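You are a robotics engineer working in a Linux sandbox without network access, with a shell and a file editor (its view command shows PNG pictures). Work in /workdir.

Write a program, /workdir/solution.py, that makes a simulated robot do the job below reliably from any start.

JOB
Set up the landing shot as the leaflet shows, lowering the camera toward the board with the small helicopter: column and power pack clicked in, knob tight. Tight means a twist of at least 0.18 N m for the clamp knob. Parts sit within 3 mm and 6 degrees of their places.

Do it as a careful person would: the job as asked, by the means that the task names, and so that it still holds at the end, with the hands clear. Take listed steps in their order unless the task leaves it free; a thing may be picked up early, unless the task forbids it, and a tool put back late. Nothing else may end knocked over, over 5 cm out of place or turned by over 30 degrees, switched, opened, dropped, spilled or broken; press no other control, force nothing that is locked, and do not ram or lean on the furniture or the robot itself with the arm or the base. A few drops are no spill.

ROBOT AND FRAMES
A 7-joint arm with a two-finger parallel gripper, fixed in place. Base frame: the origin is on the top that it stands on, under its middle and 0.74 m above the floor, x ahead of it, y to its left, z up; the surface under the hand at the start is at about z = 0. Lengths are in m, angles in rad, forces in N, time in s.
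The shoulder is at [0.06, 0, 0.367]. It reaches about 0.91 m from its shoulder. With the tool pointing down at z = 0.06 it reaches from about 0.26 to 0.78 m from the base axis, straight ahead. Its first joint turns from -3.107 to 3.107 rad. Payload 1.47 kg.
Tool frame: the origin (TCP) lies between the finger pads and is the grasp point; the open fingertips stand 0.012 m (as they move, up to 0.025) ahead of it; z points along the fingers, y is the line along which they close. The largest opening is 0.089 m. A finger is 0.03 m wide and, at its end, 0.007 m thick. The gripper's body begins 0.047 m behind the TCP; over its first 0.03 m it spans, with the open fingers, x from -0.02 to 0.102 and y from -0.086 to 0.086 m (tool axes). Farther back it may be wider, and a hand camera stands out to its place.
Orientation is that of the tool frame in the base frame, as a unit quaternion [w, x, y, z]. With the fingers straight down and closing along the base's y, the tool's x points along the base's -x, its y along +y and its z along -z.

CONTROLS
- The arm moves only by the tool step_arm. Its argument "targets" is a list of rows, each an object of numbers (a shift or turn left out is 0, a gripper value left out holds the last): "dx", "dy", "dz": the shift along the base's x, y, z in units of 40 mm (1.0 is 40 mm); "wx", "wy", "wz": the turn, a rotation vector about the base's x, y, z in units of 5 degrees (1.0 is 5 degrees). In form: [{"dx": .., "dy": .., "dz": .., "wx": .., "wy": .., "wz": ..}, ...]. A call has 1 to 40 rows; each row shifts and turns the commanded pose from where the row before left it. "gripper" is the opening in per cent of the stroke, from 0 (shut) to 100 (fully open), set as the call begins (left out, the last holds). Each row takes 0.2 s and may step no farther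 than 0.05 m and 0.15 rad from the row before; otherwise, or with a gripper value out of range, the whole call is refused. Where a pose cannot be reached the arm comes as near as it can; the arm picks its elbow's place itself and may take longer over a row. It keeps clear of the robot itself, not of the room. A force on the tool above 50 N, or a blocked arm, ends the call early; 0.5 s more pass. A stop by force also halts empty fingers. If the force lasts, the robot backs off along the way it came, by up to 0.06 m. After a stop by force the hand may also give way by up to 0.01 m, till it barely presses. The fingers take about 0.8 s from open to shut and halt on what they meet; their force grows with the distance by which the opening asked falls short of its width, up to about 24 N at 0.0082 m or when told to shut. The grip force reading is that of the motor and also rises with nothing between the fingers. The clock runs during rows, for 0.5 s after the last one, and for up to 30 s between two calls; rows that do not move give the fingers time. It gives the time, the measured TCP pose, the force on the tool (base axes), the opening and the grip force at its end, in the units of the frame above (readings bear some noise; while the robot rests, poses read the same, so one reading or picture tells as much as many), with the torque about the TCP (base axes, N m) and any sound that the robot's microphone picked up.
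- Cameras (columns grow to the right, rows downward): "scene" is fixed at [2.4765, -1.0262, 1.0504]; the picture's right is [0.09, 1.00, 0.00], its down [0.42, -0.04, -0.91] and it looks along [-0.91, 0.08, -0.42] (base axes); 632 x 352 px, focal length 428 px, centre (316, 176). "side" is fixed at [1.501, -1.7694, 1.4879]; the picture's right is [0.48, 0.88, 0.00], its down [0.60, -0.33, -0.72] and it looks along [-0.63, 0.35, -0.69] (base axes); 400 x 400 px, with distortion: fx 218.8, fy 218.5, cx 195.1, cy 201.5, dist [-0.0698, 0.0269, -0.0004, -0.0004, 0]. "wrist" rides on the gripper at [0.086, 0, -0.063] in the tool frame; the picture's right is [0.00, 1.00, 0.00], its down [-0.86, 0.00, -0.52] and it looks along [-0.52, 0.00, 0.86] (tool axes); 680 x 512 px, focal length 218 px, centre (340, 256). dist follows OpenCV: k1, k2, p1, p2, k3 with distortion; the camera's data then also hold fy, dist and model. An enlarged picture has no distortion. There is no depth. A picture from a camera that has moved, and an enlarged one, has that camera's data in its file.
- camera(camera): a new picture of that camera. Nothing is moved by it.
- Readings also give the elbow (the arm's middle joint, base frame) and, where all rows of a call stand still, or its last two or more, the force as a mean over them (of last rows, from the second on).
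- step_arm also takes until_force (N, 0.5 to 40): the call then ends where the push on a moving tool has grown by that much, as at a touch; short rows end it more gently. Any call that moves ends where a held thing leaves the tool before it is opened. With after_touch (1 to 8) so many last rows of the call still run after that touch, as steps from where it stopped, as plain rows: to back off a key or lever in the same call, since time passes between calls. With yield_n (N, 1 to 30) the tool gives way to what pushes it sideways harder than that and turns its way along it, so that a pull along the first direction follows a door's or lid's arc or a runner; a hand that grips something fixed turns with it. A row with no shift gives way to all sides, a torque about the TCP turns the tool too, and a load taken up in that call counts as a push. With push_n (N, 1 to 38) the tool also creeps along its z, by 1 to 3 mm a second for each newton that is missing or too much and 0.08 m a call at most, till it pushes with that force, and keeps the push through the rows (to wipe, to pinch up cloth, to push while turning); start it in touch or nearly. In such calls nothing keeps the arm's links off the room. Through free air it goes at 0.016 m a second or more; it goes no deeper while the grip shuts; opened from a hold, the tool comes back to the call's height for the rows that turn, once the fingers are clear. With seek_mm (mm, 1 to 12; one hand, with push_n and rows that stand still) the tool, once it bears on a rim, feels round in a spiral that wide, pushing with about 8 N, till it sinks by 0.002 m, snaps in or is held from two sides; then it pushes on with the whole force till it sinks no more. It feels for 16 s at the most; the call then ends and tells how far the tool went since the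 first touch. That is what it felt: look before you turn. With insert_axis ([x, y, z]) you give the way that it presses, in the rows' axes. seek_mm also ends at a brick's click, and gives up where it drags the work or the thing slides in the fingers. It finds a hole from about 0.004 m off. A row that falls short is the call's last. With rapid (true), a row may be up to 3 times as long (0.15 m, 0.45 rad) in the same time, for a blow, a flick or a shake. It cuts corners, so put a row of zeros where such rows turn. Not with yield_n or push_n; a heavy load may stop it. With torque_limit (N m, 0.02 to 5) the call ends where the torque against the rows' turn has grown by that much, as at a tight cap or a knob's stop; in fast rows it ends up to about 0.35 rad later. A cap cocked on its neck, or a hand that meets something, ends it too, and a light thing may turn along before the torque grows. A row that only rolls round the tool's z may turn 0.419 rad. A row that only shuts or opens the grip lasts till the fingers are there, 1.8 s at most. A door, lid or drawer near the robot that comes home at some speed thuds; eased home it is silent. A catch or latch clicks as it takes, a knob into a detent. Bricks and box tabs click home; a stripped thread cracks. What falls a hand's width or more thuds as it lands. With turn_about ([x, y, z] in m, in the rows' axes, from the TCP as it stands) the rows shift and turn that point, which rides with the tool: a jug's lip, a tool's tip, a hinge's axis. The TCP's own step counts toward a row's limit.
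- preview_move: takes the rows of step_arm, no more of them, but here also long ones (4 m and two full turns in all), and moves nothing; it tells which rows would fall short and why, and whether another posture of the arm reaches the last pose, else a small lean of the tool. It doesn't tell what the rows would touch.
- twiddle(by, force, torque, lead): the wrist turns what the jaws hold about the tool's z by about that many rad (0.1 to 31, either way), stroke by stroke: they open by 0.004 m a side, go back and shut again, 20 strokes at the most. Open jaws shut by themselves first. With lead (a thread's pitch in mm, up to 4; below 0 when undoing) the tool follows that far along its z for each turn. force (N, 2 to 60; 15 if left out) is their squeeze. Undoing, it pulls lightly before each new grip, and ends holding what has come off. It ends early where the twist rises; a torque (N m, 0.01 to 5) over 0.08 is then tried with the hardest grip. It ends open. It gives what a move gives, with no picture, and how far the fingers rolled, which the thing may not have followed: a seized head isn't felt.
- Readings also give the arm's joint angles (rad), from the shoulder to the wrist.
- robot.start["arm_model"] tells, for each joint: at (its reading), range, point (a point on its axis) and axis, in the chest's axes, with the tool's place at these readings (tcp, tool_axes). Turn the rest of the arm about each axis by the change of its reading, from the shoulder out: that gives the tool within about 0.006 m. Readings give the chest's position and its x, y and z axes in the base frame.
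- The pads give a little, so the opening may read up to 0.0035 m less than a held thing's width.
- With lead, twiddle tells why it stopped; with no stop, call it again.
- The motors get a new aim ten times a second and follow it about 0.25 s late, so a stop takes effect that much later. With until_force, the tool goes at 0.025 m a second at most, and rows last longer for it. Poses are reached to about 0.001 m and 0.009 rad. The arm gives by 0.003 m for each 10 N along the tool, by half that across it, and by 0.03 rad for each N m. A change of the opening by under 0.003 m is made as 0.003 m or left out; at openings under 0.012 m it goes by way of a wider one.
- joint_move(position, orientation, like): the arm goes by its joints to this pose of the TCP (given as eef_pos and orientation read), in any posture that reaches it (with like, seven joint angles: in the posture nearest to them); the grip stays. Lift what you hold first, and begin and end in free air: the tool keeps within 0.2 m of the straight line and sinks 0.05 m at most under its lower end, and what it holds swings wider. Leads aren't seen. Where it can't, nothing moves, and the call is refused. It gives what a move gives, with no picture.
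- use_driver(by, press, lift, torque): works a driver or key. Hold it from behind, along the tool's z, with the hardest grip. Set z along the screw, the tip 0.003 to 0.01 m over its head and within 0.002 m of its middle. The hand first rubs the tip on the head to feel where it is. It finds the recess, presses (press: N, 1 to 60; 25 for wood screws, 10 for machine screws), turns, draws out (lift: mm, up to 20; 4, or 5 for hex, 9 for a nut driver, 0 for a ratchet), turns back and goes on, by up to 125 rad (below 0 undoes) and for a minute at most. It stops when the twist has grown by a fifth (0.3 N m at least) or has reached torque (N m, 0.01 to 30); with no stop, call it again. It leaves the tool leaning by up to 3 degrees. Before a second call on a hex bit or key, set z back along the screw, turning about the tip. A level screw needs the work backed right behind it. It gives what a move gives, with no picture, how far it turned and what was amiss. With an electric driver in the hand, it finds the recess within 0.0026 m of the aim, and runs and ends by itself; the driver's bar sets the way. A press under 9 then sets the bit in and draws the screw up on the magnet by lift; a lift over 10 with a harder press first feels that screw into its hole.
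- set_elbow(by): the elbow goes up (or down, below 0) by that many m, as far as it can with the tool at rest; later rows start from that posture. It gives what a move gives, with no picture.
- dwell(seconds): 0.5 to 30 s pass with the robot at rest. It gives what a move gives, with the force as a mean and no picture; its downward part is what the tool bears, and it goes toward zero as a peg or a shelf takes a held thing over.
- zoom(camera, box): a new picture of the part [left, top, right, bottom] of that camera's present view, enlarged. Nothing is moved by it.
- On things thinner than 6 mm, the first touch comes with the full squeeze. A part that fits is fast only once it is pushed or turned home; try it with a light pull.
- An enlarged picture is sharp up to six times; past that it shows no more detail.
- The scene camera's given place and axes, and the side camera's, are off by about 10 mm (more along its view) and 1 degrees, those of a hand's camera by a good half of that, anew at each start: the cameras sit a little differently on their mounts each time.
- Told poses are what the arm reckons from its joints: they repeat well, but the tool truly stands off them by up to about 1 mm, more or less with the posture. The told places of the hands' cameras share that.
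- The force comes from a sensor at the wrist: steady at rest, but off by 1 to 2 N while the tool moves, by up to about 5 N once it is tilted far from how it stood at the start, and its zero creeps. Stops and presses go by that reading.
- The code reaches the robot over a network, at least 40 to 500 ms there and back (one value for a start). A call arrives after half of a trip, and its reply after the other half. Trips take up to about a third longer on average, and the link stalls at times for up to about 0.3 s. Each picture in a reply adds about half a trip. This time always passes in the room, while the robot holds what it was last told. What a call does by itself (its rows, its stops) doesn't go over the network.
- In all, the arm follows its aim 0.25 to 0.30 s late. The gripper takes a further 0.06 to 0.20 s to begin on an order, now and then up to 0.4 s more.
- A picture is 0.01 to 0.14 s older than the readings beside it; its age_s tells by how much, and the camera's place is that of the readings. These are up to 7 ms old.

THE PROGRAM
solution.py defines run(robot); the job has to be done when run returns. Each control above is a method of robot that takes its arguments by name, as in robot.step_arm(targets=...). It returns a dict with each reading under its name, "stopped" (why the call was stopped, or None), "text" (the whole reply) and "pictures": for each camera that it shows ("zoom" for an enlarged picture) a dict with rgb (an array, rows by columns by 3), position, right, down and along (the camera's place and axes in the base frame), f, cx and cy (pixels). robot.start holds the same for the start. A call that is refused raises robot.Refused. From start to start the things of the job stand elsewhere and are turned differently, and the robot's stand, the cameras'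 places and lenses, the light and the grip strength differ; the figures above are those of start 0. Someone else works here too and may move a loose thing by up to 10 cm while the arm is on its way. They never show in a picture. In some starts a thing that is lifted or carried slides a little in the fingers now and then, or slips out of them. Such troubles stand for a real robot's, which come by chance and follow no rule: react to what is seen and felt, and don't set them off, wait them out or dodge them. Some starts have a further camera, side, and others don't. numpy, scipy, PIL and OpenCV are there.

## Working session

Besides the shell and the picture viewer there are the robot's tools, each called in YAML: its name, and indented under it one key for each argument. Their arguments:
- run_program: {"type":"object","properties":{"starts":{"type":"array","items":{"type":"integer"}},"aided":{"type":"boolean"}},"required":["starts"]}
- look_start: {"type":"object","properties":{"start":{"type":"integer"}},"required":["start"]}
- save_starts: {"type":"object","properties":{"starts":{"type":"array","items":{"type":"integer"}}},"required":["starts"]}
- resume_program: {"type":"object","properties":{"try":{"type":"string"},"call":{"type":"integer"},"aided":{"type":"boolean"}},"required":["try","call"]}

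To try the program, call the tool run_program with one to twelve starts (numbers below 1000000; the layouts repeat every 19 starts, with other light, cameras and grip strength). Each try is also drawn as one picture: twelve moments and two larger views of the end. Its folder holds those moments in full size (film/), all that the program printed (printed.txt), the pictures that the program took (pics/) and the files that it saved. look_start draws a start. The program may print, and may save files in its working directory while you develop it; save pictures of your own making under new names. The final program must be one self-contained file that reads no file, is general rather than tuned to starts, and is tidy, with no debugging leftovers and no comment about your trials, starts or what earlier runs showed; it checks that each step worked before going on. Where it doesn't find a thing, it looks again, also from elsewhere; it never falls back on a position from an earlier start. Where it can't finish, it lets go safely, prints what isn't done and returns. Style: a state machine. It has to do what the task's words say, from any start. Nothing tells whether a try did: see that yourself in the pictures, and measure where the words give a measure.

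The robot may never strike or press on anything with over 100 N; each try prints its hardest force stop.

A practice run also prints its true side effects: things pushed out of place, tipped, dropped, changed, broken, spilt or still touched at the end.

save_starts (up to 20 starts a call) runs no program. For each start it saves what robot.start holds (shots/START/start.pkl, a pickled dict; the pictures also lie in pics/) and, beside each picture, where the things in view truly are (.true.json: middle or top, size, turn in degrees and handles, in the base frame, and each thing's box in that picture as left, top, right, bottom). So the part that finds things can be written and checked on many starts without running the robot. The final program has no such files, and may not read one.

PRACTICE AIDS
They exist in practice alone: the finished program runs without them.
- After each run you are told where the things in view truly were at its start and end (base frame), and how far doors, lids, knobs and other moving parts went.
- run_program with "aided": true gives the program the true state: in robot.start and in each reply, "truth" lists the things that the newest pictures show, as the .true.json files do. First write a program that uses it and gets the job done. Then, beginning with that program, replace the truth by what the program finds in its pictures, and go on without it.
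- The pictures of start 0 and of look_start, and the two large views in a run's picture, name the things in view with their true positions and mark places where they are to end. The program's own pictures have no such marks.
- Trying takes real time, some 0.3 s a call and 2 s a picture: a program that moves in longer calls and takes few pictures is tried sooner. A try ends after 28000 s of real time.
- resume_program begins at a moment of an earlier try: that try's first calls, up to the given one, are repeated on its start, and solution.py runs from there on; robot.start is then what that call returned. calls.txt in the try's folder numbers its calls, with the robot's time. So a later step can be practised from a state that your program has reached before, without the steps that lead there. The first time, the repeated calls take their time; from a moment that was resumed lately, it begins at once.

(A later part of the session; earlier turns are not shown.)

```bash
cd /workdir && ls -la . src dev && wc -l src/*.py && cat src/00_head.py src/10_shapes.py
```

```text
.:
total 80
drwxr-xr-x  8 agent agent  4096 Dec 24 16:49 .
drwxr-xr-x 22 root  root   4096 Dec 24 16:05 ..
drwxr-xr-x  2 agent agent  4096 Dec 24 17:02 dev
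drwxr-xr-x  2 agent agent  4096 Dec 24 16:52 pics
drwxr-xr-x 23 agent agent  4096 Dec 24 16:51 runs
drwxr-xr-x 28 agent agent  4096 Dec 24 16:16 shots
-rw-r--r--  1 agent agent 42593 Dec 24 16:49 solution.py
drwxr-xr-x  2 agent agent  4096 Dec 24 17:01 src
drwxr-xr-x  3 agent agent  4096 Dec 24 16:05 start0

dev:
total 176
drwxr-xr-x 2 agent agent  4096 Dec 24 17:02 .
drwxr-xr-x 8 agent agent  4096 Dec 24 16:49 ..
-rw-r--r-- 1 agent agent  1658 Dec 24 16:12 base.py
-rw-r--r-- 1 agent agent  1179 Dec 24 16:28 boardpar.pkl
-rw-r--r-- 1 agent agent  1142 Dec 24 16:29 boardpar2.pkl
-rw-r--r-- 1 agent agent  2224 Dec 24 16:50 boulders0.pkl
-rwxr-xr-x 1 agent agent   132 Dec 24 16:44 build.sh
-rw-r--r-- 1 agent agent  2544 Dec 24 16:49 carve.py
-rw-r--r-- 1 agent agent  2532 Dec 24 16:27 devfit.py
-rw-r--r-- 1 agent agent  2610 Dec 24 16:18 devutil.py
-rw-r--r-- 1 agent agent  1319 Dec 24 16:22 e1.py
-rw-r--r-- 1 agent agent  1695 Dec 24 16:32 e2.py
-rw-r--r-- 1 agent agent  4028 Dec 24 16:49 e3.py
-rw-r--r-- 1 agent agent  1534 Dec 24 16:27 f1.py
-rw-r--r-- 1 agent agent   910 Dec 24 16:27 f2.py
-rw-r--r-- 1 agent agent   867 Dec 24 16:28 f3.py
-rw-r--r-- 1 agent agent  5308 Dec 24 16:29 f4.py
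-rw-r--r-- 1 agent agent  1370 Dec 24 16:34 f5.py
-rw-r--r-- 1 agent agent   638 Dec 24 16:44 keep.py
-rw-r--r-- 1 agent agent  2917 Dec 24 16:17 kin.py
-rw-r--r-- 1 agent agent 36048 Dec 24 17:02 layouts.pkl
-rw-r--r-- 1 agent agent  1205 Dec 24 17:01 layouts.py
-rw-r--r-- 1 agent agent   402 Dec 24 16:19 ld.py
-rw-r--r-- 1 agent agent  1003 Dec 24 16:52 leafcheck.py
-rw-r--r-- 1 agent agent  2217 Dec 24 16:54 lib.py
-rw-r--r-- 1 agent agent   552 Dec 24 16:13 mont.py
-rw-r--r-- 1 agent agent   429 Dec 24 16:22 pm.py
-rw-r--r-- 1 agent agent  1185 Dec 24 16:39 t1.py
-rw-r--r-- 1 agent agent  1074 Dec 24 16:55 t2.py
-rw-r--r-- 1 agent agent  1458 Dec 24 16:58 t3.py
-rw-r--r-- 1 agent agent  1168 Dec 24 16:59 t4.py
-rw-r--r-- 1 agent agent  1323 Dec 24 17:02 t5.py
-rw-r--r-- 1 agent agent  8294 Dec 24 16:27 vis.py

src:
total 88
drwxr-xr-x 2 agent agent  4096 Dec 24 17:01 .
drwxr-xr-x 8 agent agent  4096 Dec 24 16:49 ..
-rw-r--r-- 1 agent agent  1708 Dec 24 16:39 00_head.py
-rw-r--r-- 1 agent agent  7447 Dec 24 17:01 10_shapes.py
-rw-r--r-- 1 agent agent  8894 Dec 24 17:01 20_parts.py
-rw-r--r-- 1 agent agent  9752 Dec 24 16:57 30_vision.py
-rw-r--r-- 1 agent agent  7239 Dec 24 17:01 40_detect.py
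-rw-r--r-- 1 agent agent 14958 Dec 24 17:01 50_motion.py
-rw-r--r-- 1 agent agent  8540 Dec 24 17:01 55_grasp.py
-rw-r--r-- 1 agent agent  5205 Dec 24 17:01 60_pilot.py
   72 src/00_head.py
  158 src/10_shapes.py
  139 src/20_parts.py
  177 src/30_vision.py
  133 src/40_detect.py
  288 src/50_motion.py
  144 src/55_grasp.py
   99 src/60_pilot.py
 1210 total
"""Build the landing shot rig with the hand camera and the wrist force sensor.

The board calibrates the camera. Each part is found by fitting its model to the pictures, picked
with a grasp that is clear both where it lies and where it goes (or turned on the table first),
measured in the hand, seated by feel and checked. The states are the methods of Job.
"""
import itertools

import cv2
import numpy as np
from scipy.optimize import least_squares
from scipy.spatial import ConvexHull
from scipy.spatial.transform import Rotation as Rot

UP = np.array([0., 0., 1.])


class Trouble(Exception):
    """A step did not go as planned."""


# ------------------------------------------------------------------ frames
def frame(R=None, p=(0, 0, 0)):
    T = np.eye(4)
    T[:3, 3] = p
    if R is not None:
        T[:3, :3] = R
    return T


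def turn(*w):
    return Rot.from_rotvec(w).as_matrix()


def shift(x, y, z):
    return frame(None, (x, y, z))


def flat(x, y, yaw, z=0.):
    return frame(turn(0, 0, yaw), (x, y, z))


def twist(x):
    return frame(turn(*x[3:6]), x[:3])


def inv(T):
    return frame(T[:3, :3].T, -T[:3, :3].T @ T[:3, 3])


def apply(T, points):
    """Points carried by one pose, or by each of a stack of poses."""
    points = np.asarray(points)
    moved = points @ np.swapaxes(T[..., :3, :3], -1, -2)
    return moved + (T[..., None, :3, 3] if points.ndim > 1 else T[..., :3, 3])


def rotation_between(A, B):
    return Rot.from_matrix(B[:3, :3] @ A[:3, :3].T).as_rotvec()


def yaw_of(T):
    return np.arctan2(T[1, 0] - T[0, 1], T[0, 0] + T[1, 1])


def norm(v, axis=-1):
    return np.linalg.norm(v, axis=axis)


def unit(v):
    return v / (norm(v)[..., None] + 1e-15)


# ------------------------------------------------------------------ meshes
def square(sx, sy, z, x=0., y=0.):
    return np.array([[x + a * sx / 2, y + b * sy / 2, z] for a, b in ((1, 1), (-1, 1), (-1, -1), (1, -1))])


def rounded_square(side, r, z):
    a = np.arange(4) * np.pi / 6
    corner = np.column_stack([side / 2 - r + r * np.cos(a), side / 2 - r + r * np.sin(a), np.full(4, z)])
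    return np.vstack([corner @ turn(0, 0, k * np.pi / 2).T for k in range(4)])


def circle(r, z, x=0., y=0., n=32):
    a = np.arange(n) * 2 * np.pi / n
    return np.column_stack([x + r * np.cos(a), y + r * np.sin(a), np.full(n, z)])


def loft(rings, hollow=False):
    """A solid through rings that rise along its outside; hollow joins the last ring to the first."""
    n, m = len(rings[0]), len(rings)
    faces = []
    for k in range(m if hollow else m - 1):
        a, b = k * n, (k + 1) % m * n
        faces += [[a + i, a + (i + 1) % n, b + (i + 1) % n, b + i] for i in range(n)]
    if not hollow:
        faces += [list(range(n))[::-1], list(range((m - 1) * n, m * n))]
    return np.vstack(rings), faces


def block(sx, sy, z0, z1, x=0., y=0.):
    return loft([square(sx, sy, z0, x, y), square(sx, sy, z1, x, y)])


def post(r, z0, z1, x=0., y=0., n=32):
    return loft([circle(r, z0, x, y, n), circle(r, z1, x, y, n)])


def tube(profile, x=0., y=0.):
    return loft([circle(r, z, x, y) for r, z in profile], hollow=True)


def rod(a, b, r):
    a, b = np.array(a), np.array(b)
    ring = circle(r, 0, n=8) @ Rot.align_vectors([b - a], [UP])[0].as_matrix().T
    return loft([a + ring, b + ring])


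def lump(points):
    points = np.reshape(points, (-1, 3))
    hull = ConvexHull(points)
    faces = [list(f if np.cross(*(points[f[1:]] - points[f[0]])) @ n[:3] > 0 else f[::-1])
             for f, n in zip(hull.simplices, hull.equations)]
    return points, faces


def turned(solid, *w, to=(0, 0, 0)):
    return apply(frame(turn(*w), to), solid[0]), solid[1]


class Shape:
    """A mesh, given in mm, with sample points along the edges that can show in a picture."""

    def __init__(self, *solids, spacing=2., crease=0.6):
        self.pieces, triangles, edges, first = [], [], {}, 0
        for v, faces in solids:
            for face in faces:
                c = v[face] - v[face].mean(0)
                normal = unit(np.cross(c, np.roll(c, -1, 0)).sum(0))
                f = [first + i for i in face]
                triangles += [[f[0], f[i], f[i + 1]] for i in range(1, len(f) - 1)]
                for a, b in zip(f, f[1:] + f[:1]):
                    edges.setdefault((min(a, b), max(a, b)), []).append(normal)
            self.pieces.append(slice(first, first + len(v)))
            first += len(v)
        self.v, self.triangles = np.vstack([v for v, _ in solids]) / 1000, np.array(triangles)
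        rows = []
        for (a, b), normals in edges.items():
            if normals[0] @ normals[-1] < 0.99999:
                along = self.v[b] - self.v[a]
                n = max(1, round(1000 * norm(along) / spacing))
                rows += [[self.v[a] + (i + 0.5) / n * along, unit(along), normals[0], normals[-1]] for i in range(n)]
        self.points, self.along, self.n1, self.n2 = np.array(rows).transpose(1, 0, 2)
        self.sharp = (self.n1 * self.n2).sum(1) < np.cos(crease)
        self.middle = (self.v.min(0) + self.v.max(0)) / 2
        self.radius = norm(self.v - self.middle).max()


def box(sx, sy, z0, z1, x=0., y=0., rounded=False):
    """A box, given in mm, for keeping clear: its pose, its half sizes and whether it is a cylinder."""
    return shift(x / 1000, y / 1000, (z0 + z1) / 2000), np.array([sx, sy, z1 - z0]) / 2000, rounded


def drum(r, z0, z1, x=0., y=0.):
    return box(2 * r, 2 * r, z0, z1, x, y, rounded=True)


# ------------------------------------------------------- the fixed scenery
FLOOR, SOCKET_TOP = 19.5, 59.
SOCKET, LANDING_RING, BLACK_CRATER, WHITE_CRATER = (0, 75), (0, -30), (-87, -45), (87, 10)
CRATER = [(40.1, FLOOR), (34.6, 24.3), (32, 24.3), (28, FLOOR)]
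BOARD = Shape(
    loft([square(280, 230, 0), square(280, 230, 23.9), square(260, 210, 23.9), square(260, 210, FLOOR)]),
    loft([square(s, s, z, *SOCKET) for s, z in
          ((48.2, FLOOR), (48.2, SOCKET_TOP), (41.2, SOCKET_TOP), (36.5, SOCKET_TOP - 2.3), (36.5, FLOOR))], True),
    tube([(44.2, FLOOR), (44.2, 25.1), (41.5, 25.1), (38.6, FLOOR)], *LANDING_RING),
    tube(CRATER, *BLACK_CRATER), tube(CRATER, *WHITE_CRATER),
    block(22, 24, 0, 3, -151), block(22, 24, 0, 3, 151), spacing=6.)
BOARD_BOXES = [box(280, 230, 0, 24.5), box(326, 24, 0, 7), box(48.2, 48.2, 0, SOCKET_TOP, *SOCKET)]

LEAFLET = Shape(turned(block(420, 1, 0, 297), -0.524, 0, 0, to=(0, -95, 7)), spacing=8.)
LEAFLET_BOXES = [(frame(turn(-0.524, 0, 0), (0, -0.004, 0.124)), np.array([0.214, 0.024, 0.155]), False),
                 box(430, 100, 0, 150, 0, 55)]
LEAFLET_USUALLY = shift(0, 0.248, 0)
WALL_BOXES = [box(4000, 1000, 0, 2000, 0, 860)]

STAND = Shape(block(288, 360, 68, 100, -8, 42), post(68, 100, 450, 60, 0, 12), post(115, 0, 68, 0, 0, 12), spacing=50.)
STAND_BOXES = [box(288, 360, 66, 101, -8, 42), drum(115, 0, 70), drum(66, 100, 290, 60, 0),
               drum(110, 290, 430, 60, 0), drum(55, 100, 1300, -120, 175)]


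# ---------------------------------------------------------------- the hand
STROKE = 0.0888
PAD_SPHERES = 64
CAMERA_IN_TOOL = frame(np.column_stack([(0, 1, 0), unit(np.array([-0.856, 0, -0.517])),
                                        unit(np.array([-0.517, 0, 0.856]))]), (0.086, 0, -0.063))


def fingertip(width):
    """How far the fingertips stand ahead of the TCP at this opening."""
    return np.sqrt(0.055 ** 2 - (width / 2 - 0.009) ** 2) - 0.0297


def hand_spheres(width):
    """The hand as rows of x, y, z and radius in the tool frame, those of the pads first."""
    half, tip = width / 2, fingertip(width)
    finger = [(x, half + y, tip - z, 0.001) for x in (-0.014, -0.007, 0, 0.007, 0.014) for y in (0.001, 0.006)
              for z in (0.001, 0.007, 0.014, 0.024, 0.035) if z < 0.002 or abs(x) > 0.01]
    finger += [(x, half + 0.009, tip - z, 0.006) for x in (-0.005, 0.005) for z in (0.014, 0.024, 0.034)]
    finger += [(0, half + y, tip - z, 0.013) for y, z in ((0.010, 0.044), (0.022, 0.056), (0.031, 0.068))]
    finger += [(0, half / 2 + 0.038, -0.075, 0.013)]
    body = [(x, y, -0.055, 0.009) for x in (-0.015, 0, 0.015) for y in (-0.043, -0.028, -0.014, 0, 0.014, 0.028, 0.043)]
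    body += [(0, y, z, r) for y in (-0.022, 0.022) for z, r in ((-0.085, 0.036), (-0.12, 0.043))]
    body += [(0, 0, -0.16, 0.058), (0, 0, -0.2, 0.052), (0, 0, -0.24, 0.052),
             (0.083, 0, -0.068, 0.029), (0.055, 0, -0.088, 0.016), (-0.05, 0, -0.093, 0.030)]
    return np.vstack([np.repeat(finger, 2, axis=0) * np.tile([[1, 1, 1, 1], [1, -1, 1, 1]], (len(finger), 1)), body])


def hand_shape(width):
    """What of the hand can hide things from its camera."""
    half, tip = 500 * width, 1000 * fingertip(width)
    solids = [block(48, 104, -150, -44)]
    for side in (-1, 1):
        solids += [block(33, 9, tip - 38, tip + 1, 0, side * (half + 3.5)),
                   block(24, 10, tip - 38, tip - 6, 0, side * (half + 11)),
                   lump([(x, side * y, z) for x in (-14, 14) for y, z in
                         ((half, tip - 36), (half + 18, tip - 34), (half + 44, tip - 66), (45, -90), (12, -72))])]
    return Shape(*solids, spacing=100.)
```

```bash
cd /workdir && cat src/20_parts.py
```

```text
# --------------------------------------------------------------- the parts
class Grip:
    """Two opposite faces for the pads, given in mm: the closing axis, their distance and points between them."""

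    def __init__(self, axis, width, points, share=0.3):
        self.axis, self.width, self.share = np.array(axis, float), width / 1000, share
        self.points = np.array(points) / 1000


def patch(xs, ys, zs):
    """A grid of points over these three spans."""
    return list(itertools.product(*(np.linspace(a, b, 1 + int((b - a) / 2.5)) for a, b in (xs, ys, zs))))


class Part:
    """A part's model and what the leaflet asks of it.

    Its frame is at the middle of its foot. It sits at the offset seat from the part that bears it (or
    from the board), goes in by depth, looks the same in folds turns about its z and has its weight (N)
    at balance. Lengths are given in mm.
    """

    def __init__(self, name, shape, boxes, grips, colour, seat, depth, folds, weight, balance, bearer=None, blur=0.2):
        self.name, self.shape, self.boxes, self.grips, self.colour = name, shape, boxes, grips, colour
        self.seat, self.depth, self.bearer = shift(*np.array(seat) / 1000), depth / 1000, bearer
        self.folds, self.weight, self.balance = folds, weight, np.array(balance) / 1000
        self.twins = np.array([flat(0, 0, 2 * np.pi * k / folds) for k in range(folds)])
        cells = np.unique(np.round(shape.points / 0.008), axis=0, return_index=True)[1]
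        self.spheres = np.column_stack([shape.points[cells], np.full(len(cells), 0.002)])
        self.stances, self.blur = self.find_stances(), blur / 1000

    def find_stances(self):
        """The poses in which it can rest on a table, over its balance point: upright, then the steadiest."""
        v, found = self.shape.v - self.balance, []
        for normal in np.unique(np.round(ConvexHull(v).equations[:, :3], 4), axis=0):
            R = Rot.align_vectors([-UP], [normal])[0].as_matrix()
            points = v @ R.T
            foot = ConvexHull(points[points[:, 2] < points[:, 2].min() + 0.0004, :2], qhull_options='QJ')
            margin = -foot.equations[:, 2].max()
            if margin > 0.001:
                found.append((margin + (normal[2] < -0.999), normal, frame(R, (0, 0, -points[:, 2].min()))))
        kept = []
        for _, normal, stance in sorted(found, key=lambda entry: -entry[0]):
            if all((self.twins[:, :3, :3] @ normal @ other[2, :3]).min() > -0.96 for other in kept):
                kept.append(stance @ shift(*-self.balance))
        return kept


def boulder(name, corners, colour, crater):
    """A boulder is gripped wherever its outermost points face each other."""
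    v, grips = np.array(corners, float), []
    for yaw, rise in itertools.product(np.arange(18) * np.pi / 18, (0, 0.6, -0.6, 1.2, -1.2)):
        axis = turn(0, 0, yaw) @ turn(0, rise, 0)[:, 0]
        along = v @ axis
        ends = np.array([v[along < along.min() + 0.8].mean(0), v[along > along.max() - 0.8].mean(0)])
        if unit(ends[1] - ends[0]) @ axis > 0.96:
            middle = (along.min() + along.max()) / 2
            grips.append(Grip(axis, np.ptp(along), ends + np.outer(middle - ends @ axis, axis), 0.95))
    boxes = [box(*np.ptp(v[:, :2], axis=0), 0, v[:, 2].max())]
    return Part(name, Shape(lump(v), crease=3), boxes, grips, colour, (*crater, FLOOR), 6, 1, 0.5, (0, 0, 13), blur=0.35)


def helicopter_shape():
    solids = [block(27.4, 27.4, 15, 40), post(4.8, 40, 65, n=12), block(29.5, 29.5, 65, 69.5)]
    for a, b in itertools.product((-1, 1), repeat=2):
        solids += [post(3.4, 0, 4, 24.1 * a, 24.1 * b, 12), rod((24.1 * a, 24.1 * b, 4), (17 * a, 17 * b, 35), 1.5)]
    blade = [(x, side * y, z) for x, y in ((5, 3.5), (20.6, 6.6), (62.7, 2.4)) for side in (-1, 1) for z in (-0.6, 0.6)]
    solids += [turned(lump(blade), 0, 0, yaw + half, to=(0, 0, z))
               for yaw, z in ((0.175, 48.8), (-0.175, 57.7)) for half in (0, np.pi)]
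    return Shape(*solids, spacing=3., crease=1.)


def camera_shape():
    profile = [(44 - 6 * (1 - np.sin(a)), 3 * (1 - np.cos(a))) for a in np.arange(4) * np.pi / 6]
    rings = [(side, 33 + z) for side, z in profile] + [(side, 67 - z) for side, z in profile[::-1]]
    rim = [(38, 28, 67), (38, 28, 75), (33.6, 23.6, 75), (30.6, 20.6, 73.5), (30.6, 20.6, 67)]
    return Shape(post(13.8, 0, 33), loft([rounded_square(side, max(side / 2 - 19, 0.2), z) for side, z in rings]),
                 loft([square(*ring) for ring in rim], hollow=True))


X, Y = (1, 0, 0), (0, 1, 0)
BLACK_BOULDER = boulder('black boulder', [
    (18.1, 2.6, 0), (-12.7, 6.4, 0), (-9.3, 12.7, 0), (12.5, 9.6, 0), (2.8, -9.1, 0), (16.3, 6.8, 0),
    (16.8, -5.4, 2.5), (19.1, -1.8, 2.6), (-14.6, 7.2, 2.6), (6.3, -14.5, 2.7), (17.6, 7.2, 2.8), (1.1, -17.6, 2.9),
    (-5.1, -16, 3), (-10.1, -11.3, 3.2), (-16.5, -6.3, 6), (4, 15, 7.3), (-12.5, 12.5, 7.4), (-4.4, -18.6, 11.3),
    (-13.7, -14.9, 11.7), (-20.1, 2.1, 13.4), (-21, -8.4, 15.8), (7.2, -16.1, 16.7), (-10.5, -17, 17.1),
    (0.9, -18.3, 18), (-19.2, -8.5, 18.3), (20.7, 8.9, 21.1), (-16.8, 5.3, 22.1), (-3.9, 17.1, 22.6), (8, 16.9, 22.9),
    (5.9, -15.8, 23.1), (18.5, 11.7, 23.2), (20.5, 9.4, 25), (17.7, -7, 25.1), (-10.6, 10.9, 25.3),
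    (-5.5, 14.5, 25.6), (12.5, -11, 26.3), (8.4, 14.2, 26.9), (16.5, -5.7, 29.1), (4.3, 9.2, 29.9), (10.1, 8.1, 30.5),
    (17.4, -2.4, 30.6), (15.9, -0.1, 31.5)], 'dark', BLACK_CRATER)
WHITE_BOULDER = boulder('white boulder', [
    (-16.9, 8.6, 0), (13.1, -11.6, 0), (7.7, 14.6, 0), (19.5, 0.8, 0), (18.2, -6.5, 0), (-12.1, -11.1, 0),
    (1.9, -14.5, 0), (16.1, 6.7, 0), (-13.4, 10.6, 0), (-18.1, 10.9, 1.7), (9.2, -15.3, 2.4), (-7, -15.4, 3),
    (20.5, -4.1, 3.9), (-14.2, -11.6, 4.2), (21, 1.6, 4.5), (-12.2, -13.8, 5), (17.8, -10, 5.3), (7, 17.6, 5.5),
    (-0.1, -18.6, 9.2), (3.8, -18.6, 9.4), (15.5, 15.6, 10), (-19.9, 14.4, 10.8), (12.9, -15, 11.6),
    (-16, -8.1, 11.6), (-21.1, 12.5, 12.7), (-17.6, 16.5, 12.8), (-3.6, -15.3, 15.1), (16.3, 14.3, 15.3),
    (-19.5, 15.7, 15.6), (17, -9.6, 17.4), (13.8, 14.6, 18), (-8.9, -6.9, 21.8), (3.3, -13.1, 22.2),
    (-20, 12.6, 22.6), (-19.2, 9.6, 23.6), (13, 11, 23.8), (-16.5, 12, 27.1), (-4.8, 12.1, 27.1), (12.7, -3, 28.3),
    (1, -8.3, 28.5), (6, -5.7, 30.1), (-1.2, -3.3, 30.7)], 'pale', WHITE_CRATER)
HELICOPTER = Part(
    'helicopter', helicopter_shape(),
    [box(55, 55, 0, 14), box(48, 48, 14, 26), box(42, 42, 26, 40), box(127, 27, 47, 59), box(29.5, 29.5, 40, 69.5)],
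    [Grip(Y, 29.5, patch((-14, 14), (0, 0), (65, 69)), 0.7)],
    'dark', (*LANDING_RING, FLOOR), 6, 2, 0.4, (0, 0, 35))
COLUMN = Part(
    'column', Shape(loft([square(33, 33, 0), square(36, 36, 1.5), square(36, 36, 43)]), block(22, 22, 43, 140),
                    block(14, 14, 140, 155), post(3.9, 155, 172, n=16)),
    [box(36, 36, 0, 43), box(22, 22, 43, 140), box(14, 14, 140, 172)],
    [Grip(X, 22, patch((0, 0), (-10, 10), (48, 138)), 0.6)],
    'pale', (*SOCKET, FLOOR), 39.5, 4, 2., (0, 0, 57))
BRACKET = Part(
    'bracket', Shape(loft([square(s, s, z) for s, z in ((28.6, 0), (28.6, 17.5), (14.6, 17.5), (14.6, 0))], hollow=True),
                     block(17.7, 65.3, 0, 17.5, 0, -46.95),
                     tube([(27, 0), (27, 17.5), (22.5, 17.5), (20.4, 15.5), (20.4, 0)], 0, -105)),
    [box(28.6, 28.6, 0, 17.5), box(17.7, 70, 0, 17.5, 0, -47), drum(27, 0, 17.5, 0, -105)],
    [Grip(X, 28.6, patch((0, 0), (-14, 14), (1, 17))), Grip(X, 17.7, patch((0, 0), (-76, -16), (1, 17))),
     Grip(X, 54, patch((0, 0), (-107, -103), (1, 17)), 0.5)],
    'blue', (0, 0, 140), 32, 1, 0.6, (0, -58, 8.7), COLUMN)
KNOB = Part(
    'knob', Shape(tube([(16, 0), (16, 18), (4.3, 18), (4.3, 0)])), [drum(16, 0, 18)],
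    [Grip(X, 32, patch((0, 0), (0, 0), (1, 17)), 0.5), Grip(UP, 18, patch((-11, 11), (-11, 11), (9, 9)))],
    'red', (0, 0, 157.5), 14.5, 24, 0.2, (0, 0, 9), COLUMN)
LAMP = Part(
    'lamp', Shape(tube([(19.5, 0), (19.5, 23), (26, 23), (26, 34), (16.45, 34), (14.4, 32.4), (14.4, 0)])),
    [drum(19.5, 0, 23), drum(26, 23, 34)],
    [Grip(X, 52, patch((0, 0), (0, 0), (23.5, 33.5)), 0.7), Grip(X, 39, patch((0, 0), (0, 0), (1, 22)), 0.5)],
    'pale', (0, -105, -5.5), 23, 24, 0.3, (0, 0, 22), BRACKET)
CAMERA = Part(
    'camera', camera_shape(), [drum(13.8, 0, 33), box(44, 44, 33, 67), box(38, 28, 67, 75)],
    [Grip(X, 44, patch((0, 0), (-19, 19), (36, 64))), Grip(Y, 44, patch((-19, 19), (0, 0), (36, 64)))],
    'dark', (0, 0, 1), 33, 2, 0.9, (0, 0, 42), LAMP)
PACK = Part(
    'power pack', Shape(loft([square(27, 17, 0), square(30, 20, 1.5), square(30, 20, 26)]), spacing=1.2),
    [box(30, 20, 0, 26)],
    [Grip(X, 30, patch((0, 0), (-9, 9), (2, 25))), Grip(Y, 20, patch((-14, 14), (0, 0), (2, 25)))],
    'yellow', (0, 0, 67), 8, 2, 0.3, (0, 0, 13), CAMERA)
PARTS = [BLACK_BOULDER, WHITE_BOULDER, HELICOPTER, COLUMN, BRACKET, KNOB, LAMP, CAMERA, PACK]
```

```bash
cd /workdir && cat src/30_vision.py src/40_detect.py
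```

```text
# ------------------------------------------------------------------ vision
def sort_colours(rgb, tone):
    """The table's tone (taken from the picture where it shows enough), and masks of the colours judged by it."""
    log = np.log(cv2.GaussianBlur(rgb.astype(np.float32), (0, 0), 0.8) + 6)
    tones = np.dstack([log[..., 0] - log[..., 1], log[..., 2] - log[..., 1], log[..., 1]])
    usual, spread = ((-0.33, -0.12, 5.), (0.19, 0.18, 0.8)) if tone is None else (tone, (0.07, 0.07, 0.5))
    green = (np.abs(tones - usual) < spread).all(2)
    tone = np.median(tones[green], axis=0) if green.mean() > 0.04 else np.array(usual)
    red, blue, light = np.moveaxis(tones - tone, 2, 0)
    grey = (red > 0.1) & (red < 0.44) & (blue > -0.08) & (blue < 0.28)
    yellow = (blue < -0.4) & (red + 0.5 * blue < 0.27)
    return tone, {'table': (np.abs(red + 0.05) < 0.14) & (np.abs(blue) < 0.14) & (light > -1.2),
                  'pale': grey & (light > -0.55), 'dark': grey & (light < -0.2) | (red < 0.44) & (light < -1.2),
                  'blue': (blue > 0.3) & (red < 0.15), 'red': (red > 0.65) & (blue > -0.22), 'yellow': yellow,
                  'sand': (red > 0.5) & (blue < -0.28) & ~yellow}


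class View:
    """One picture of the hand camera, with the pose of the tool and of the camera in the tool."""

    def __init__(self, picture, tool, mount, width, tone=None):
        self.rgb, self.f, self.c = picture['rgb'], picture['f'], np.array([picture['cx'], picture['cy']]) - 0.5
        self.tool, self.pose, self.hand = tool, tool @ mount, (hand_shape(width), tool)
        self.size = np.array(self.rgb.shape[1::-1])
        self.smooth = cv2.GaussianBlur(np.log(self.rgb.astype(np.float32) + 25), (0, 0), 0.9)
        self.tone, self.colours = sort_colours(self.rgb, tone)

    def pixels(self, local):
        return self.f * local[..., :2] / np.maximum(local[..., 2:], 1e-3) + self.c

    def project(self, points):
        return self.pixels(apply(inv(self.pose), points))

    def contains(self, uv, border=3):
        return ((uv > border) & (uv < self.size - 1 - border)).all(-1)

    def pixel_size(self, point):
        return apply(inv(self.pose), point)[2] / self.f

    def on_level(self, uv, z):
        """Where the rays through these pixels meet the level z."""
        uv = np.atleast_2d(uv)
        rays = np.column_stack([(uv - self.c) / self.f, np.ones(len(uv))]) @ self.pose[:3, :3].T
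        return self.pose[:3, 3] + rays * ((z - self.pose[2, 3]) / np.minimum(rays[:, 2], -1e-6))[:, None]

    def outline(self, bodies, grow=0):
        """The pixels that the (shape, pose) bodies cover, each of their pieces taken as convex."""
        mask = np.zeros(self.rgb.shape[:2], np.uint8)
        for shape, T in bodies:
            local = apply(inv(self.pose) @ T, shape.v)
            for piece in shape.pieces:
                front, back = local[piece][local[piece, 2] >= 0.01], local[piece][local[piece, 2] < 0.01]
                if len(front):
                    share = (front[:, None, 2:] - 0.01) / (front[:, None, 2:] - back[:, 2:])
                    cuts = (front[:, None] + share * (back - front[:, None])).reshape(-1, 3)
                    uv = np.clip(self.pixels(np.vstack([front, cuts])), -30000, 30000)
                    cv2.fillConvexPoly(mask, cv2.convexHull(np.round(uv).astype(np.int32)), 1)
        return cv2.dilate(mask, np.ones((2 * grow + 1,) * 2, np.uint8)) > 0

    def hidden(self, points, bodies):
        """Which points lie behind a face of one of the (shape, pose) bodies."""
        out = np.zeros(len(points), bool)
        if not len(points):
            return out
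        to_camera = inv(self.pose)
        local = apply(to_camera, points)
        rays, seen = unit(local), self.pixels(local)
        for shape, T in bodies:
            tri = apply(to_camera @ T, shape.v)[shape.triangles]
            uv = self.pixels(tri)
            normal = np.cross(tri[:, 1] - tri[:, 0], tri[:, 2] - tri[:, 0])
            depth = (normal * tri[:, 0]).sum(1)
            use = (depth < 0) & (uv.max(1) > seen.min(0)).all(1) & (uv.min(1) < seen.max(0)).all(1)
            if use.any():
                tri, normal, depth = tri[use], normal[use], depth[use]
                inside = np.ones((len(points), len(tri)), bool)
                for k in range(3):
                    inside &= rays @ np.cross(tri[:, k], tri[:, k - 1]).T >= 0
                i, j = np.nonzero(inside)
                reach = depth[j] / np.minimum((rays[i] * normal[j]).sum(1), -1e-15)
                out[i[reach < norm(local[i]) - 0.0008]] = True
        return out

    def visible_edges(self, shape, T, others=()):
        """Indices of the edge samples that show as outline or crease."""
        eye = unit(apply(inv(T), self.pose[:3, 3]) - shape.points)
        f1, f2 = (shape.n1 * eye).sum(1) > 0, (shape.n2 * eye).sum(1) > 0
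        local = apply(inv(self.pose) @ T, shape.points)
        use = ((f1 != f2) | (shape.sharp & f1)) & (local[:, 2] > 0.02) & self.contains(self.pixels(local))
        idx = np.nonzero(use & (np.abs((shape.along * eye).sum(1)) < 0.97))[0]
        return idx[~self.hidden(apply(T, shape.points[idx]), [(shape, T), self.hand, *others])]

    def edge_matches(self, shape, T, idx, reach):
        """For each sample its normal, and the three strongest edges across it: their places and weights."""
        uv = self.project(apply(T, shape.points[idx]))
        tangent = unit(self.project(apply(T, shape.points[idx] + 1e-4 * shape.along[idx])) - uv)
        normal = tangent[:, ::-1] * [1, -1]
        colour = 0
        for side in (-2, 0, 2):
            grid = (uv + side * tangent)[:, None] + np.arange(-reach - 1, reach + 2)[:, None] * normal[:, None]
            colour = colour + cv2.remap(self.smooth, grid.astype(np.float32), None, cv2.INTER_LINEAR,
                                        borderMode=cv2.BORDER_REPLICATE)
        change = (colour[:, 2:] - colour[:, :-2]) / 6
        grey = change.mean(2, keepdims=True)
        g = np.sqrt(grey[..., 0] ** 2 + 3 * ((change - grey) ** 2).mean(2))
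        left, mid, right = g[:, :-2], g[:, 1:-1], g[:, 2:]
        peak = np.where((mid >= left) & (mid > right), mid, 0)
        fine = np.arange(1 - reach, reach) + 0.5 * (left - right) / np.minimum(left - 2 * mid + right, -1e-9)
        best = np.argsort(-peak, 1)[:, :3]
        strength = np.take_along_axis(peak, best, 1)
        offset = np.where(strength > 0, np.take_along_axis(fine, best, 1), 1e3)
        return normal, (uv * normal).sum(1, keepdims=True) + offset, strength ** 2 / (strength ** 2 + 0.025 ** 2)


def fit(shape, guess, views, sigma, slack, others=(), pivot=None, blur=0.00015):
    """Move a shape from its guessed pose onto the edges in the views.

    sigma is the prior spread of the three shifts and turns about the pivot frame (by default the
    shape's middle, with the base's axes), slack how far off an edge may be at first and blur how
    true the shape is. Gives the pose and the share of the shape's edges that were found.
    """
    if pivot is None:
        pivot = shift(*apply(guess, shape.middle))
    rest, x, sigma = inv(pivot) @ guess, np.zeros(6), np.maximum(sigma, 1e-6)
    support, T = 0., guess
    sizes = [max(view.pixel_size(apply(guess, shape.middle)), 1e-5) for view in views]
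    for stage in np.geomspace(slack, min(slack, 4 * blur), 5):
        J, D, W, S = [], [], [], []
        nudged = np.array([pivot @ twist(x + step) @ rest for step in np.vstack([np.zeros(6), 1e-5 * np.eye(6)])])
        for view, size in zip(views, sizes):
            idx = view.visible_edges(shape, T, others)
            if len(idx):
                reach = int(np.clip(stage / size, 4, 60))
                normal, places, weights = view.edge_matches(shape, T, idx, reach)
                across = (view.project(apply(nudged, shape.points[idx])) * normal).sum(2)
                J.append((across[1:] - across[0]).T / 1e-5)
                D.append(places - across[0][:, None])
                W.append(weights)
                S.append(np.tile([reach / 2, max(0.8, reach / 6, blur / size)], (len(idx), 1)))
        if sum(map(len, J)) < 12:
            return guess, 0.
        J, D, W, S = map(np.vstack, (J, D, W, S))
        step = np.zeros(6)
        for mix in np.linspace(0, 1, 8):
            spread = S[:, :1] ** (1 - mix) * S[:, 1:] ** mix
            d = D - (J @ step)[:, None]
            near = W * np.exp(-0.5 * (d / spread) ** 2)
            w = near / (near.sum(1, keepdims=True) + 0.1) * W / (3 * S[:, 1:]) ** 2
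            H = J.T @ (J * w.sum(1, keepdims=True)) + np.diag(sigma ** -2.)
            step += np.linalg.solve(H, J.T @ (w * d).sum(1) - (x + step) / sigma ** 2)
        x += step
        T = pivot @ twist(x) @ rest
        support = (W * np.exp(-0.25 * (d / spread) ** 2)).max(1).mean()
    return T, float(support)


def on_table(spread, yaw_spread):
    """The prior of a thing that can slide and turn, but not rise or tilt."""
    return np.array([spread, spread, 0.0003, 0.001, 0.001, yaw_spread])


def calibrate(views, seen, board):
    """The camera's pose in the tool, the board's pose and how far the views of the board disagree with both."""
    corners = BOARD.v[:16]
    wanted = [apply(inv(view.pose) @ T, corners) for view, T in zip(views, seen)]

    def poses(x):
        return CAMERA_IN_TOOL @ twist(x[:6]), flat(*board[:2, 3] + x[6:8], yaw_of(board) + x[8])

    def misses(x):
        mount, T = poses(x)
        gaps = [apply(inv(view.tool @ mount) @ T, corners) - want for view, want in zip(views, wanted)]
        return np.r_[np.ravel(gaps), 0.02 * x[:6]]

    best = least_squares(misses, np.zeros(9), x_scale=0.01)
    return *poses(best.x), np.sqrt(np.mean(best.fun ** 2))


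# ---------------------------------------------------------- finding things
def patches(mask):
    """The pixels (column, row) of each connected patch of a mask, the largest first."""
    count, labels, stats, _ = cv2.connectedComponentsWithStats(mask.astype(np.uint8))
    for label in 1 + np.argsort(-stats[1:, cv2.CC_STAT_AREA]):
        if stats[label, cv2.CC_STAT_AREA] >= 16:
            yield np.argwhere(labels == label)[:, ::-1]


def thinned(mask, size):
    return cv2.morphologyEx(mask.astype(np.uint8), cv2.MORPH_OPEN, np.ones((size, size), np.uint8)) > 0


def sweep(shape, stance, arc, view, spot, reach, others=(), colour=None, step=0.003, keep=3):
    """Slide a shape in a stance about a spot and turn it through an arc; gives the distinct poses in
    which its edges best meet those in the view, and among them those next to its colour."""
    scale = min(1., 1.6 * view.pixel_size(spot) / step)
    small = cv2.resize(view.smooth, None, fx=scale, fy=scale, interpolation=cv2.INTER_AREA)
    small = 2 * small - small.mean(2, keepdims=True)
    across, down = (cv2.Sobel(small, cv2.CV_32F, *order) / 8 for order in ((1, 0), (0, 1)))
    total = (across ** 2 + down ** 2).mean(2) + 0.03 ** 2
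    maps = np.array([(((np.cos(a) * across + np.sin(a) * down) ** 2).mean(2) / total) ** 2
                     for a in np.arange(8) * np.pi / 8])
    if colour is not None:
        near = cv2.resize(view.colours[colour].astype(np.float32), small.shape[1::-1], interpolation=cv2.INTER_AREA)
        maps *= 0.35 + 0.65 * cv2.dilate(near, np.ones((3, 3), np.uint8))
    maps = np.pad(maps, ((0, 0), (1, 1), (1, 1)))
    line = np.arange(-round(reach / step), round(reach / step) + 1) * step
    slides, found = np.array(list(itertools.product(line, line))), []
    for yaw in np.linspace(0, arc, max(1, round(arc * shape.radius / (1.5 * step))), endpoint=False):
        T = flat(*spot[:2], yaw, spot[2]) @ stance
        idx = view.visible_edges(shape, T, others)
        idx = idx[::1 + len(idx) // 130]
        if len(idx) > 15:
            points = apply(T, shape.points[idx])
            uv = view.project(points)
            tangent = view.project(points + 1e-4 * shape.along[idx] @ T[:3, :3].T) - uv
            bins = np.round(np.arctan2(-tangent[:, 0], tangent[:, 1]) * 8 / np.pi).astype(int) % 8
            rates = np.stack([view.project(points + 0.01 * axis) - uv for axis in np.eye(3)[:2]], 1) / 0.01
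            cells = np.clip(scale * (uv[:, None] + slides @ rates + 0.5) + 1, 0, np.array(small.shape[1::-1]) + 1)
            score = maps[bins[:, None], cells[..., 1].astype(int), cells[..., 0].astype(int)].mean(0)
            found.append((score.max(), shift(*slides[score.argmax()], 0) @ T))
    best = []
    for _, T in sorted(found, key=lambda entry: -entry[0]):
        if len(best) < keep and all(norm(rotation_between(T, other)) > 0.4 for other in best):
            best.append(T)
    return best


def find_board(view):
    """The middle of the largest sand-coloured patch within reach, and the board's pose if it shows well."""
    for pixels in itertools.islice(patches(thinned(view.colours['sand'], 3)), 4):
        (x, y), (a, b), angle = cv2.minAreaRect(view.on_level(pixels, FLOOR / 1000)[:, :2].astype(np.float32))
        if np.hypot(x, y) < 1 and 0.08 < min(a, b) and max(a, b) < 0.45:
            spot = np.array([x, y, 0.])
            return spot, place_board(view, spot)
    return None, None


def place_board(view, spot):
    """The board's pose as it appears in a view, or None."""
    fits = [fit(BOARD, T, [view], np.array([0.02] * 3 + [0.03] * 3), 0.015)
            for T in sweep(BOARD, np.eye(4), 2 * np.pi, view, spot, 0.05, step=0.008)]
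    pose, support = max(fits, key=lambda found: found[1], default=(None, 0))
    return pose if support > 0.62 else None


def place_leaflet(view, board):
    """The leaflet's pose behind the board, or None."""
    usual = board @ LEAFLET_USUALLY
    guesses = sweep(LEAFLET, flat(0, 0, yaw_of(usual) - 0.5), 1., view, usual[:3, 3], 0.16, colour='pale', step=0.008)
    fits = [fit(LEAFLET, T, [view], on_table(0.02, 0.1), 0.02, blur=0.001) for T in guesses]
    pose, support = max(fits, key=lambda found: found[1], default=(None, 0))
    return pose if support > 0.62 else None


def label_contrast(view, T):
    """How much darker the place of the power pack's label is than the plain strip under it."""
    if apply(inv(T), view.pose[:3, 3])[1] > -0.04:
        return 0.
    shades = []
    for low in (14, 4):
        uv = view.project(apply(T, np.array(patch((-10, 10), (-10, -10), (low, low + 8))) / 1000))
        shade = cv2.remap(view.smooth[..., 0], uv[None].astype(np.float32), None, cv2.INTER_LINEAR)
        shades.append(np.percentile(shade, 90) - shade.mean())
    return float(np.clip(4 * (shades[0] - shades[1]), -0.3, 0.3))


def likeness(part, T, view, others):
    """How well the pixels of a part's colour fill its outline and end at it, from 0 to 1."""
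    rim = max(2, int(0.004 / view.pixel_size(T[:3, 3])))
    inside, masked = view.outline([(part.shape, T)]), view.outline([view.hand], 2)
    around = view.outline([(part.shape, T)], rim) & ~inside & ~masked & ~view.outline(others, rim // 2)
    inside &= ~masked
    if inside.sum() < 20:
        return 0.
    own = view.colours[part.colour]
    return min(1., own[inside].mean() / 0.35) * (1 - own[around].sum() / max(around.sum(), 1))


def rating(part, T, support, view, others):
    label = max(label_contrast(view, T @ twin) for twin in part.twins) if part is PACK else 0.
    return support * likeness(part, T, view, others) + label


def locate(part, view, spot, reach, others, stances):
    """The likeliest pose of a part that rests near a spot in one of these stances, and its rating."""
    best = (None, 0.)
    for stance in stances:
        level = abs(stance[2, 2]) > 0.999
        sigma = on_table(0.005, 0.2) + (0 if level else np.array([0, 0, 0.0005, 0.01, 0.01, 0]))
        arc = 2 * np.pi / (part.folds if level else 1)
        for guess in sweep(part.shape, stance, arc, view, spot, reach, others, part.colour, keep=4):
            T, support = fit(part.shape, guess, [view], sigma, 0.005, others, blur=part.blur)
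            rated = rating(part, T, support, view, others) + 0.06 * (stance is part.stances[0])
            if rated > best[1]:
                best = (T, rated)
    return best


def strangers(view, bodies, colour):
    """Spots where a patch of this colour lies on the table or the board, and none of the bodies accounts for it."""
    known = view.outline([view.hand], 4) | view.outline([body for body in bodies if body[0] is not BOARD], 2)
    ground = view.colours['table'] | view.colours['sand']
    board = view.outline([body for body in bodies if body[0] is BOARD], 2)
    for pixels in patches(thinned(view.colours[colour] & ~known & ~(board & (colour in ('pale', 'dark'))), 3)):
        spots = view.on_level(pixels, 0.02)
        (left, top), (right, bottom) = np.maximum(pixels.min(0) - 14, 0), pixels.max(0) + 14
        if (0.018 < norm(np.ptp(spots, axis=0)) < 0.3 and norm(spots.mean(0)) < 1.05
                and ground[top:bottom, left:right].mean() > 0.25):
            yield spots.mean(0) * [1, 1, 0]
```

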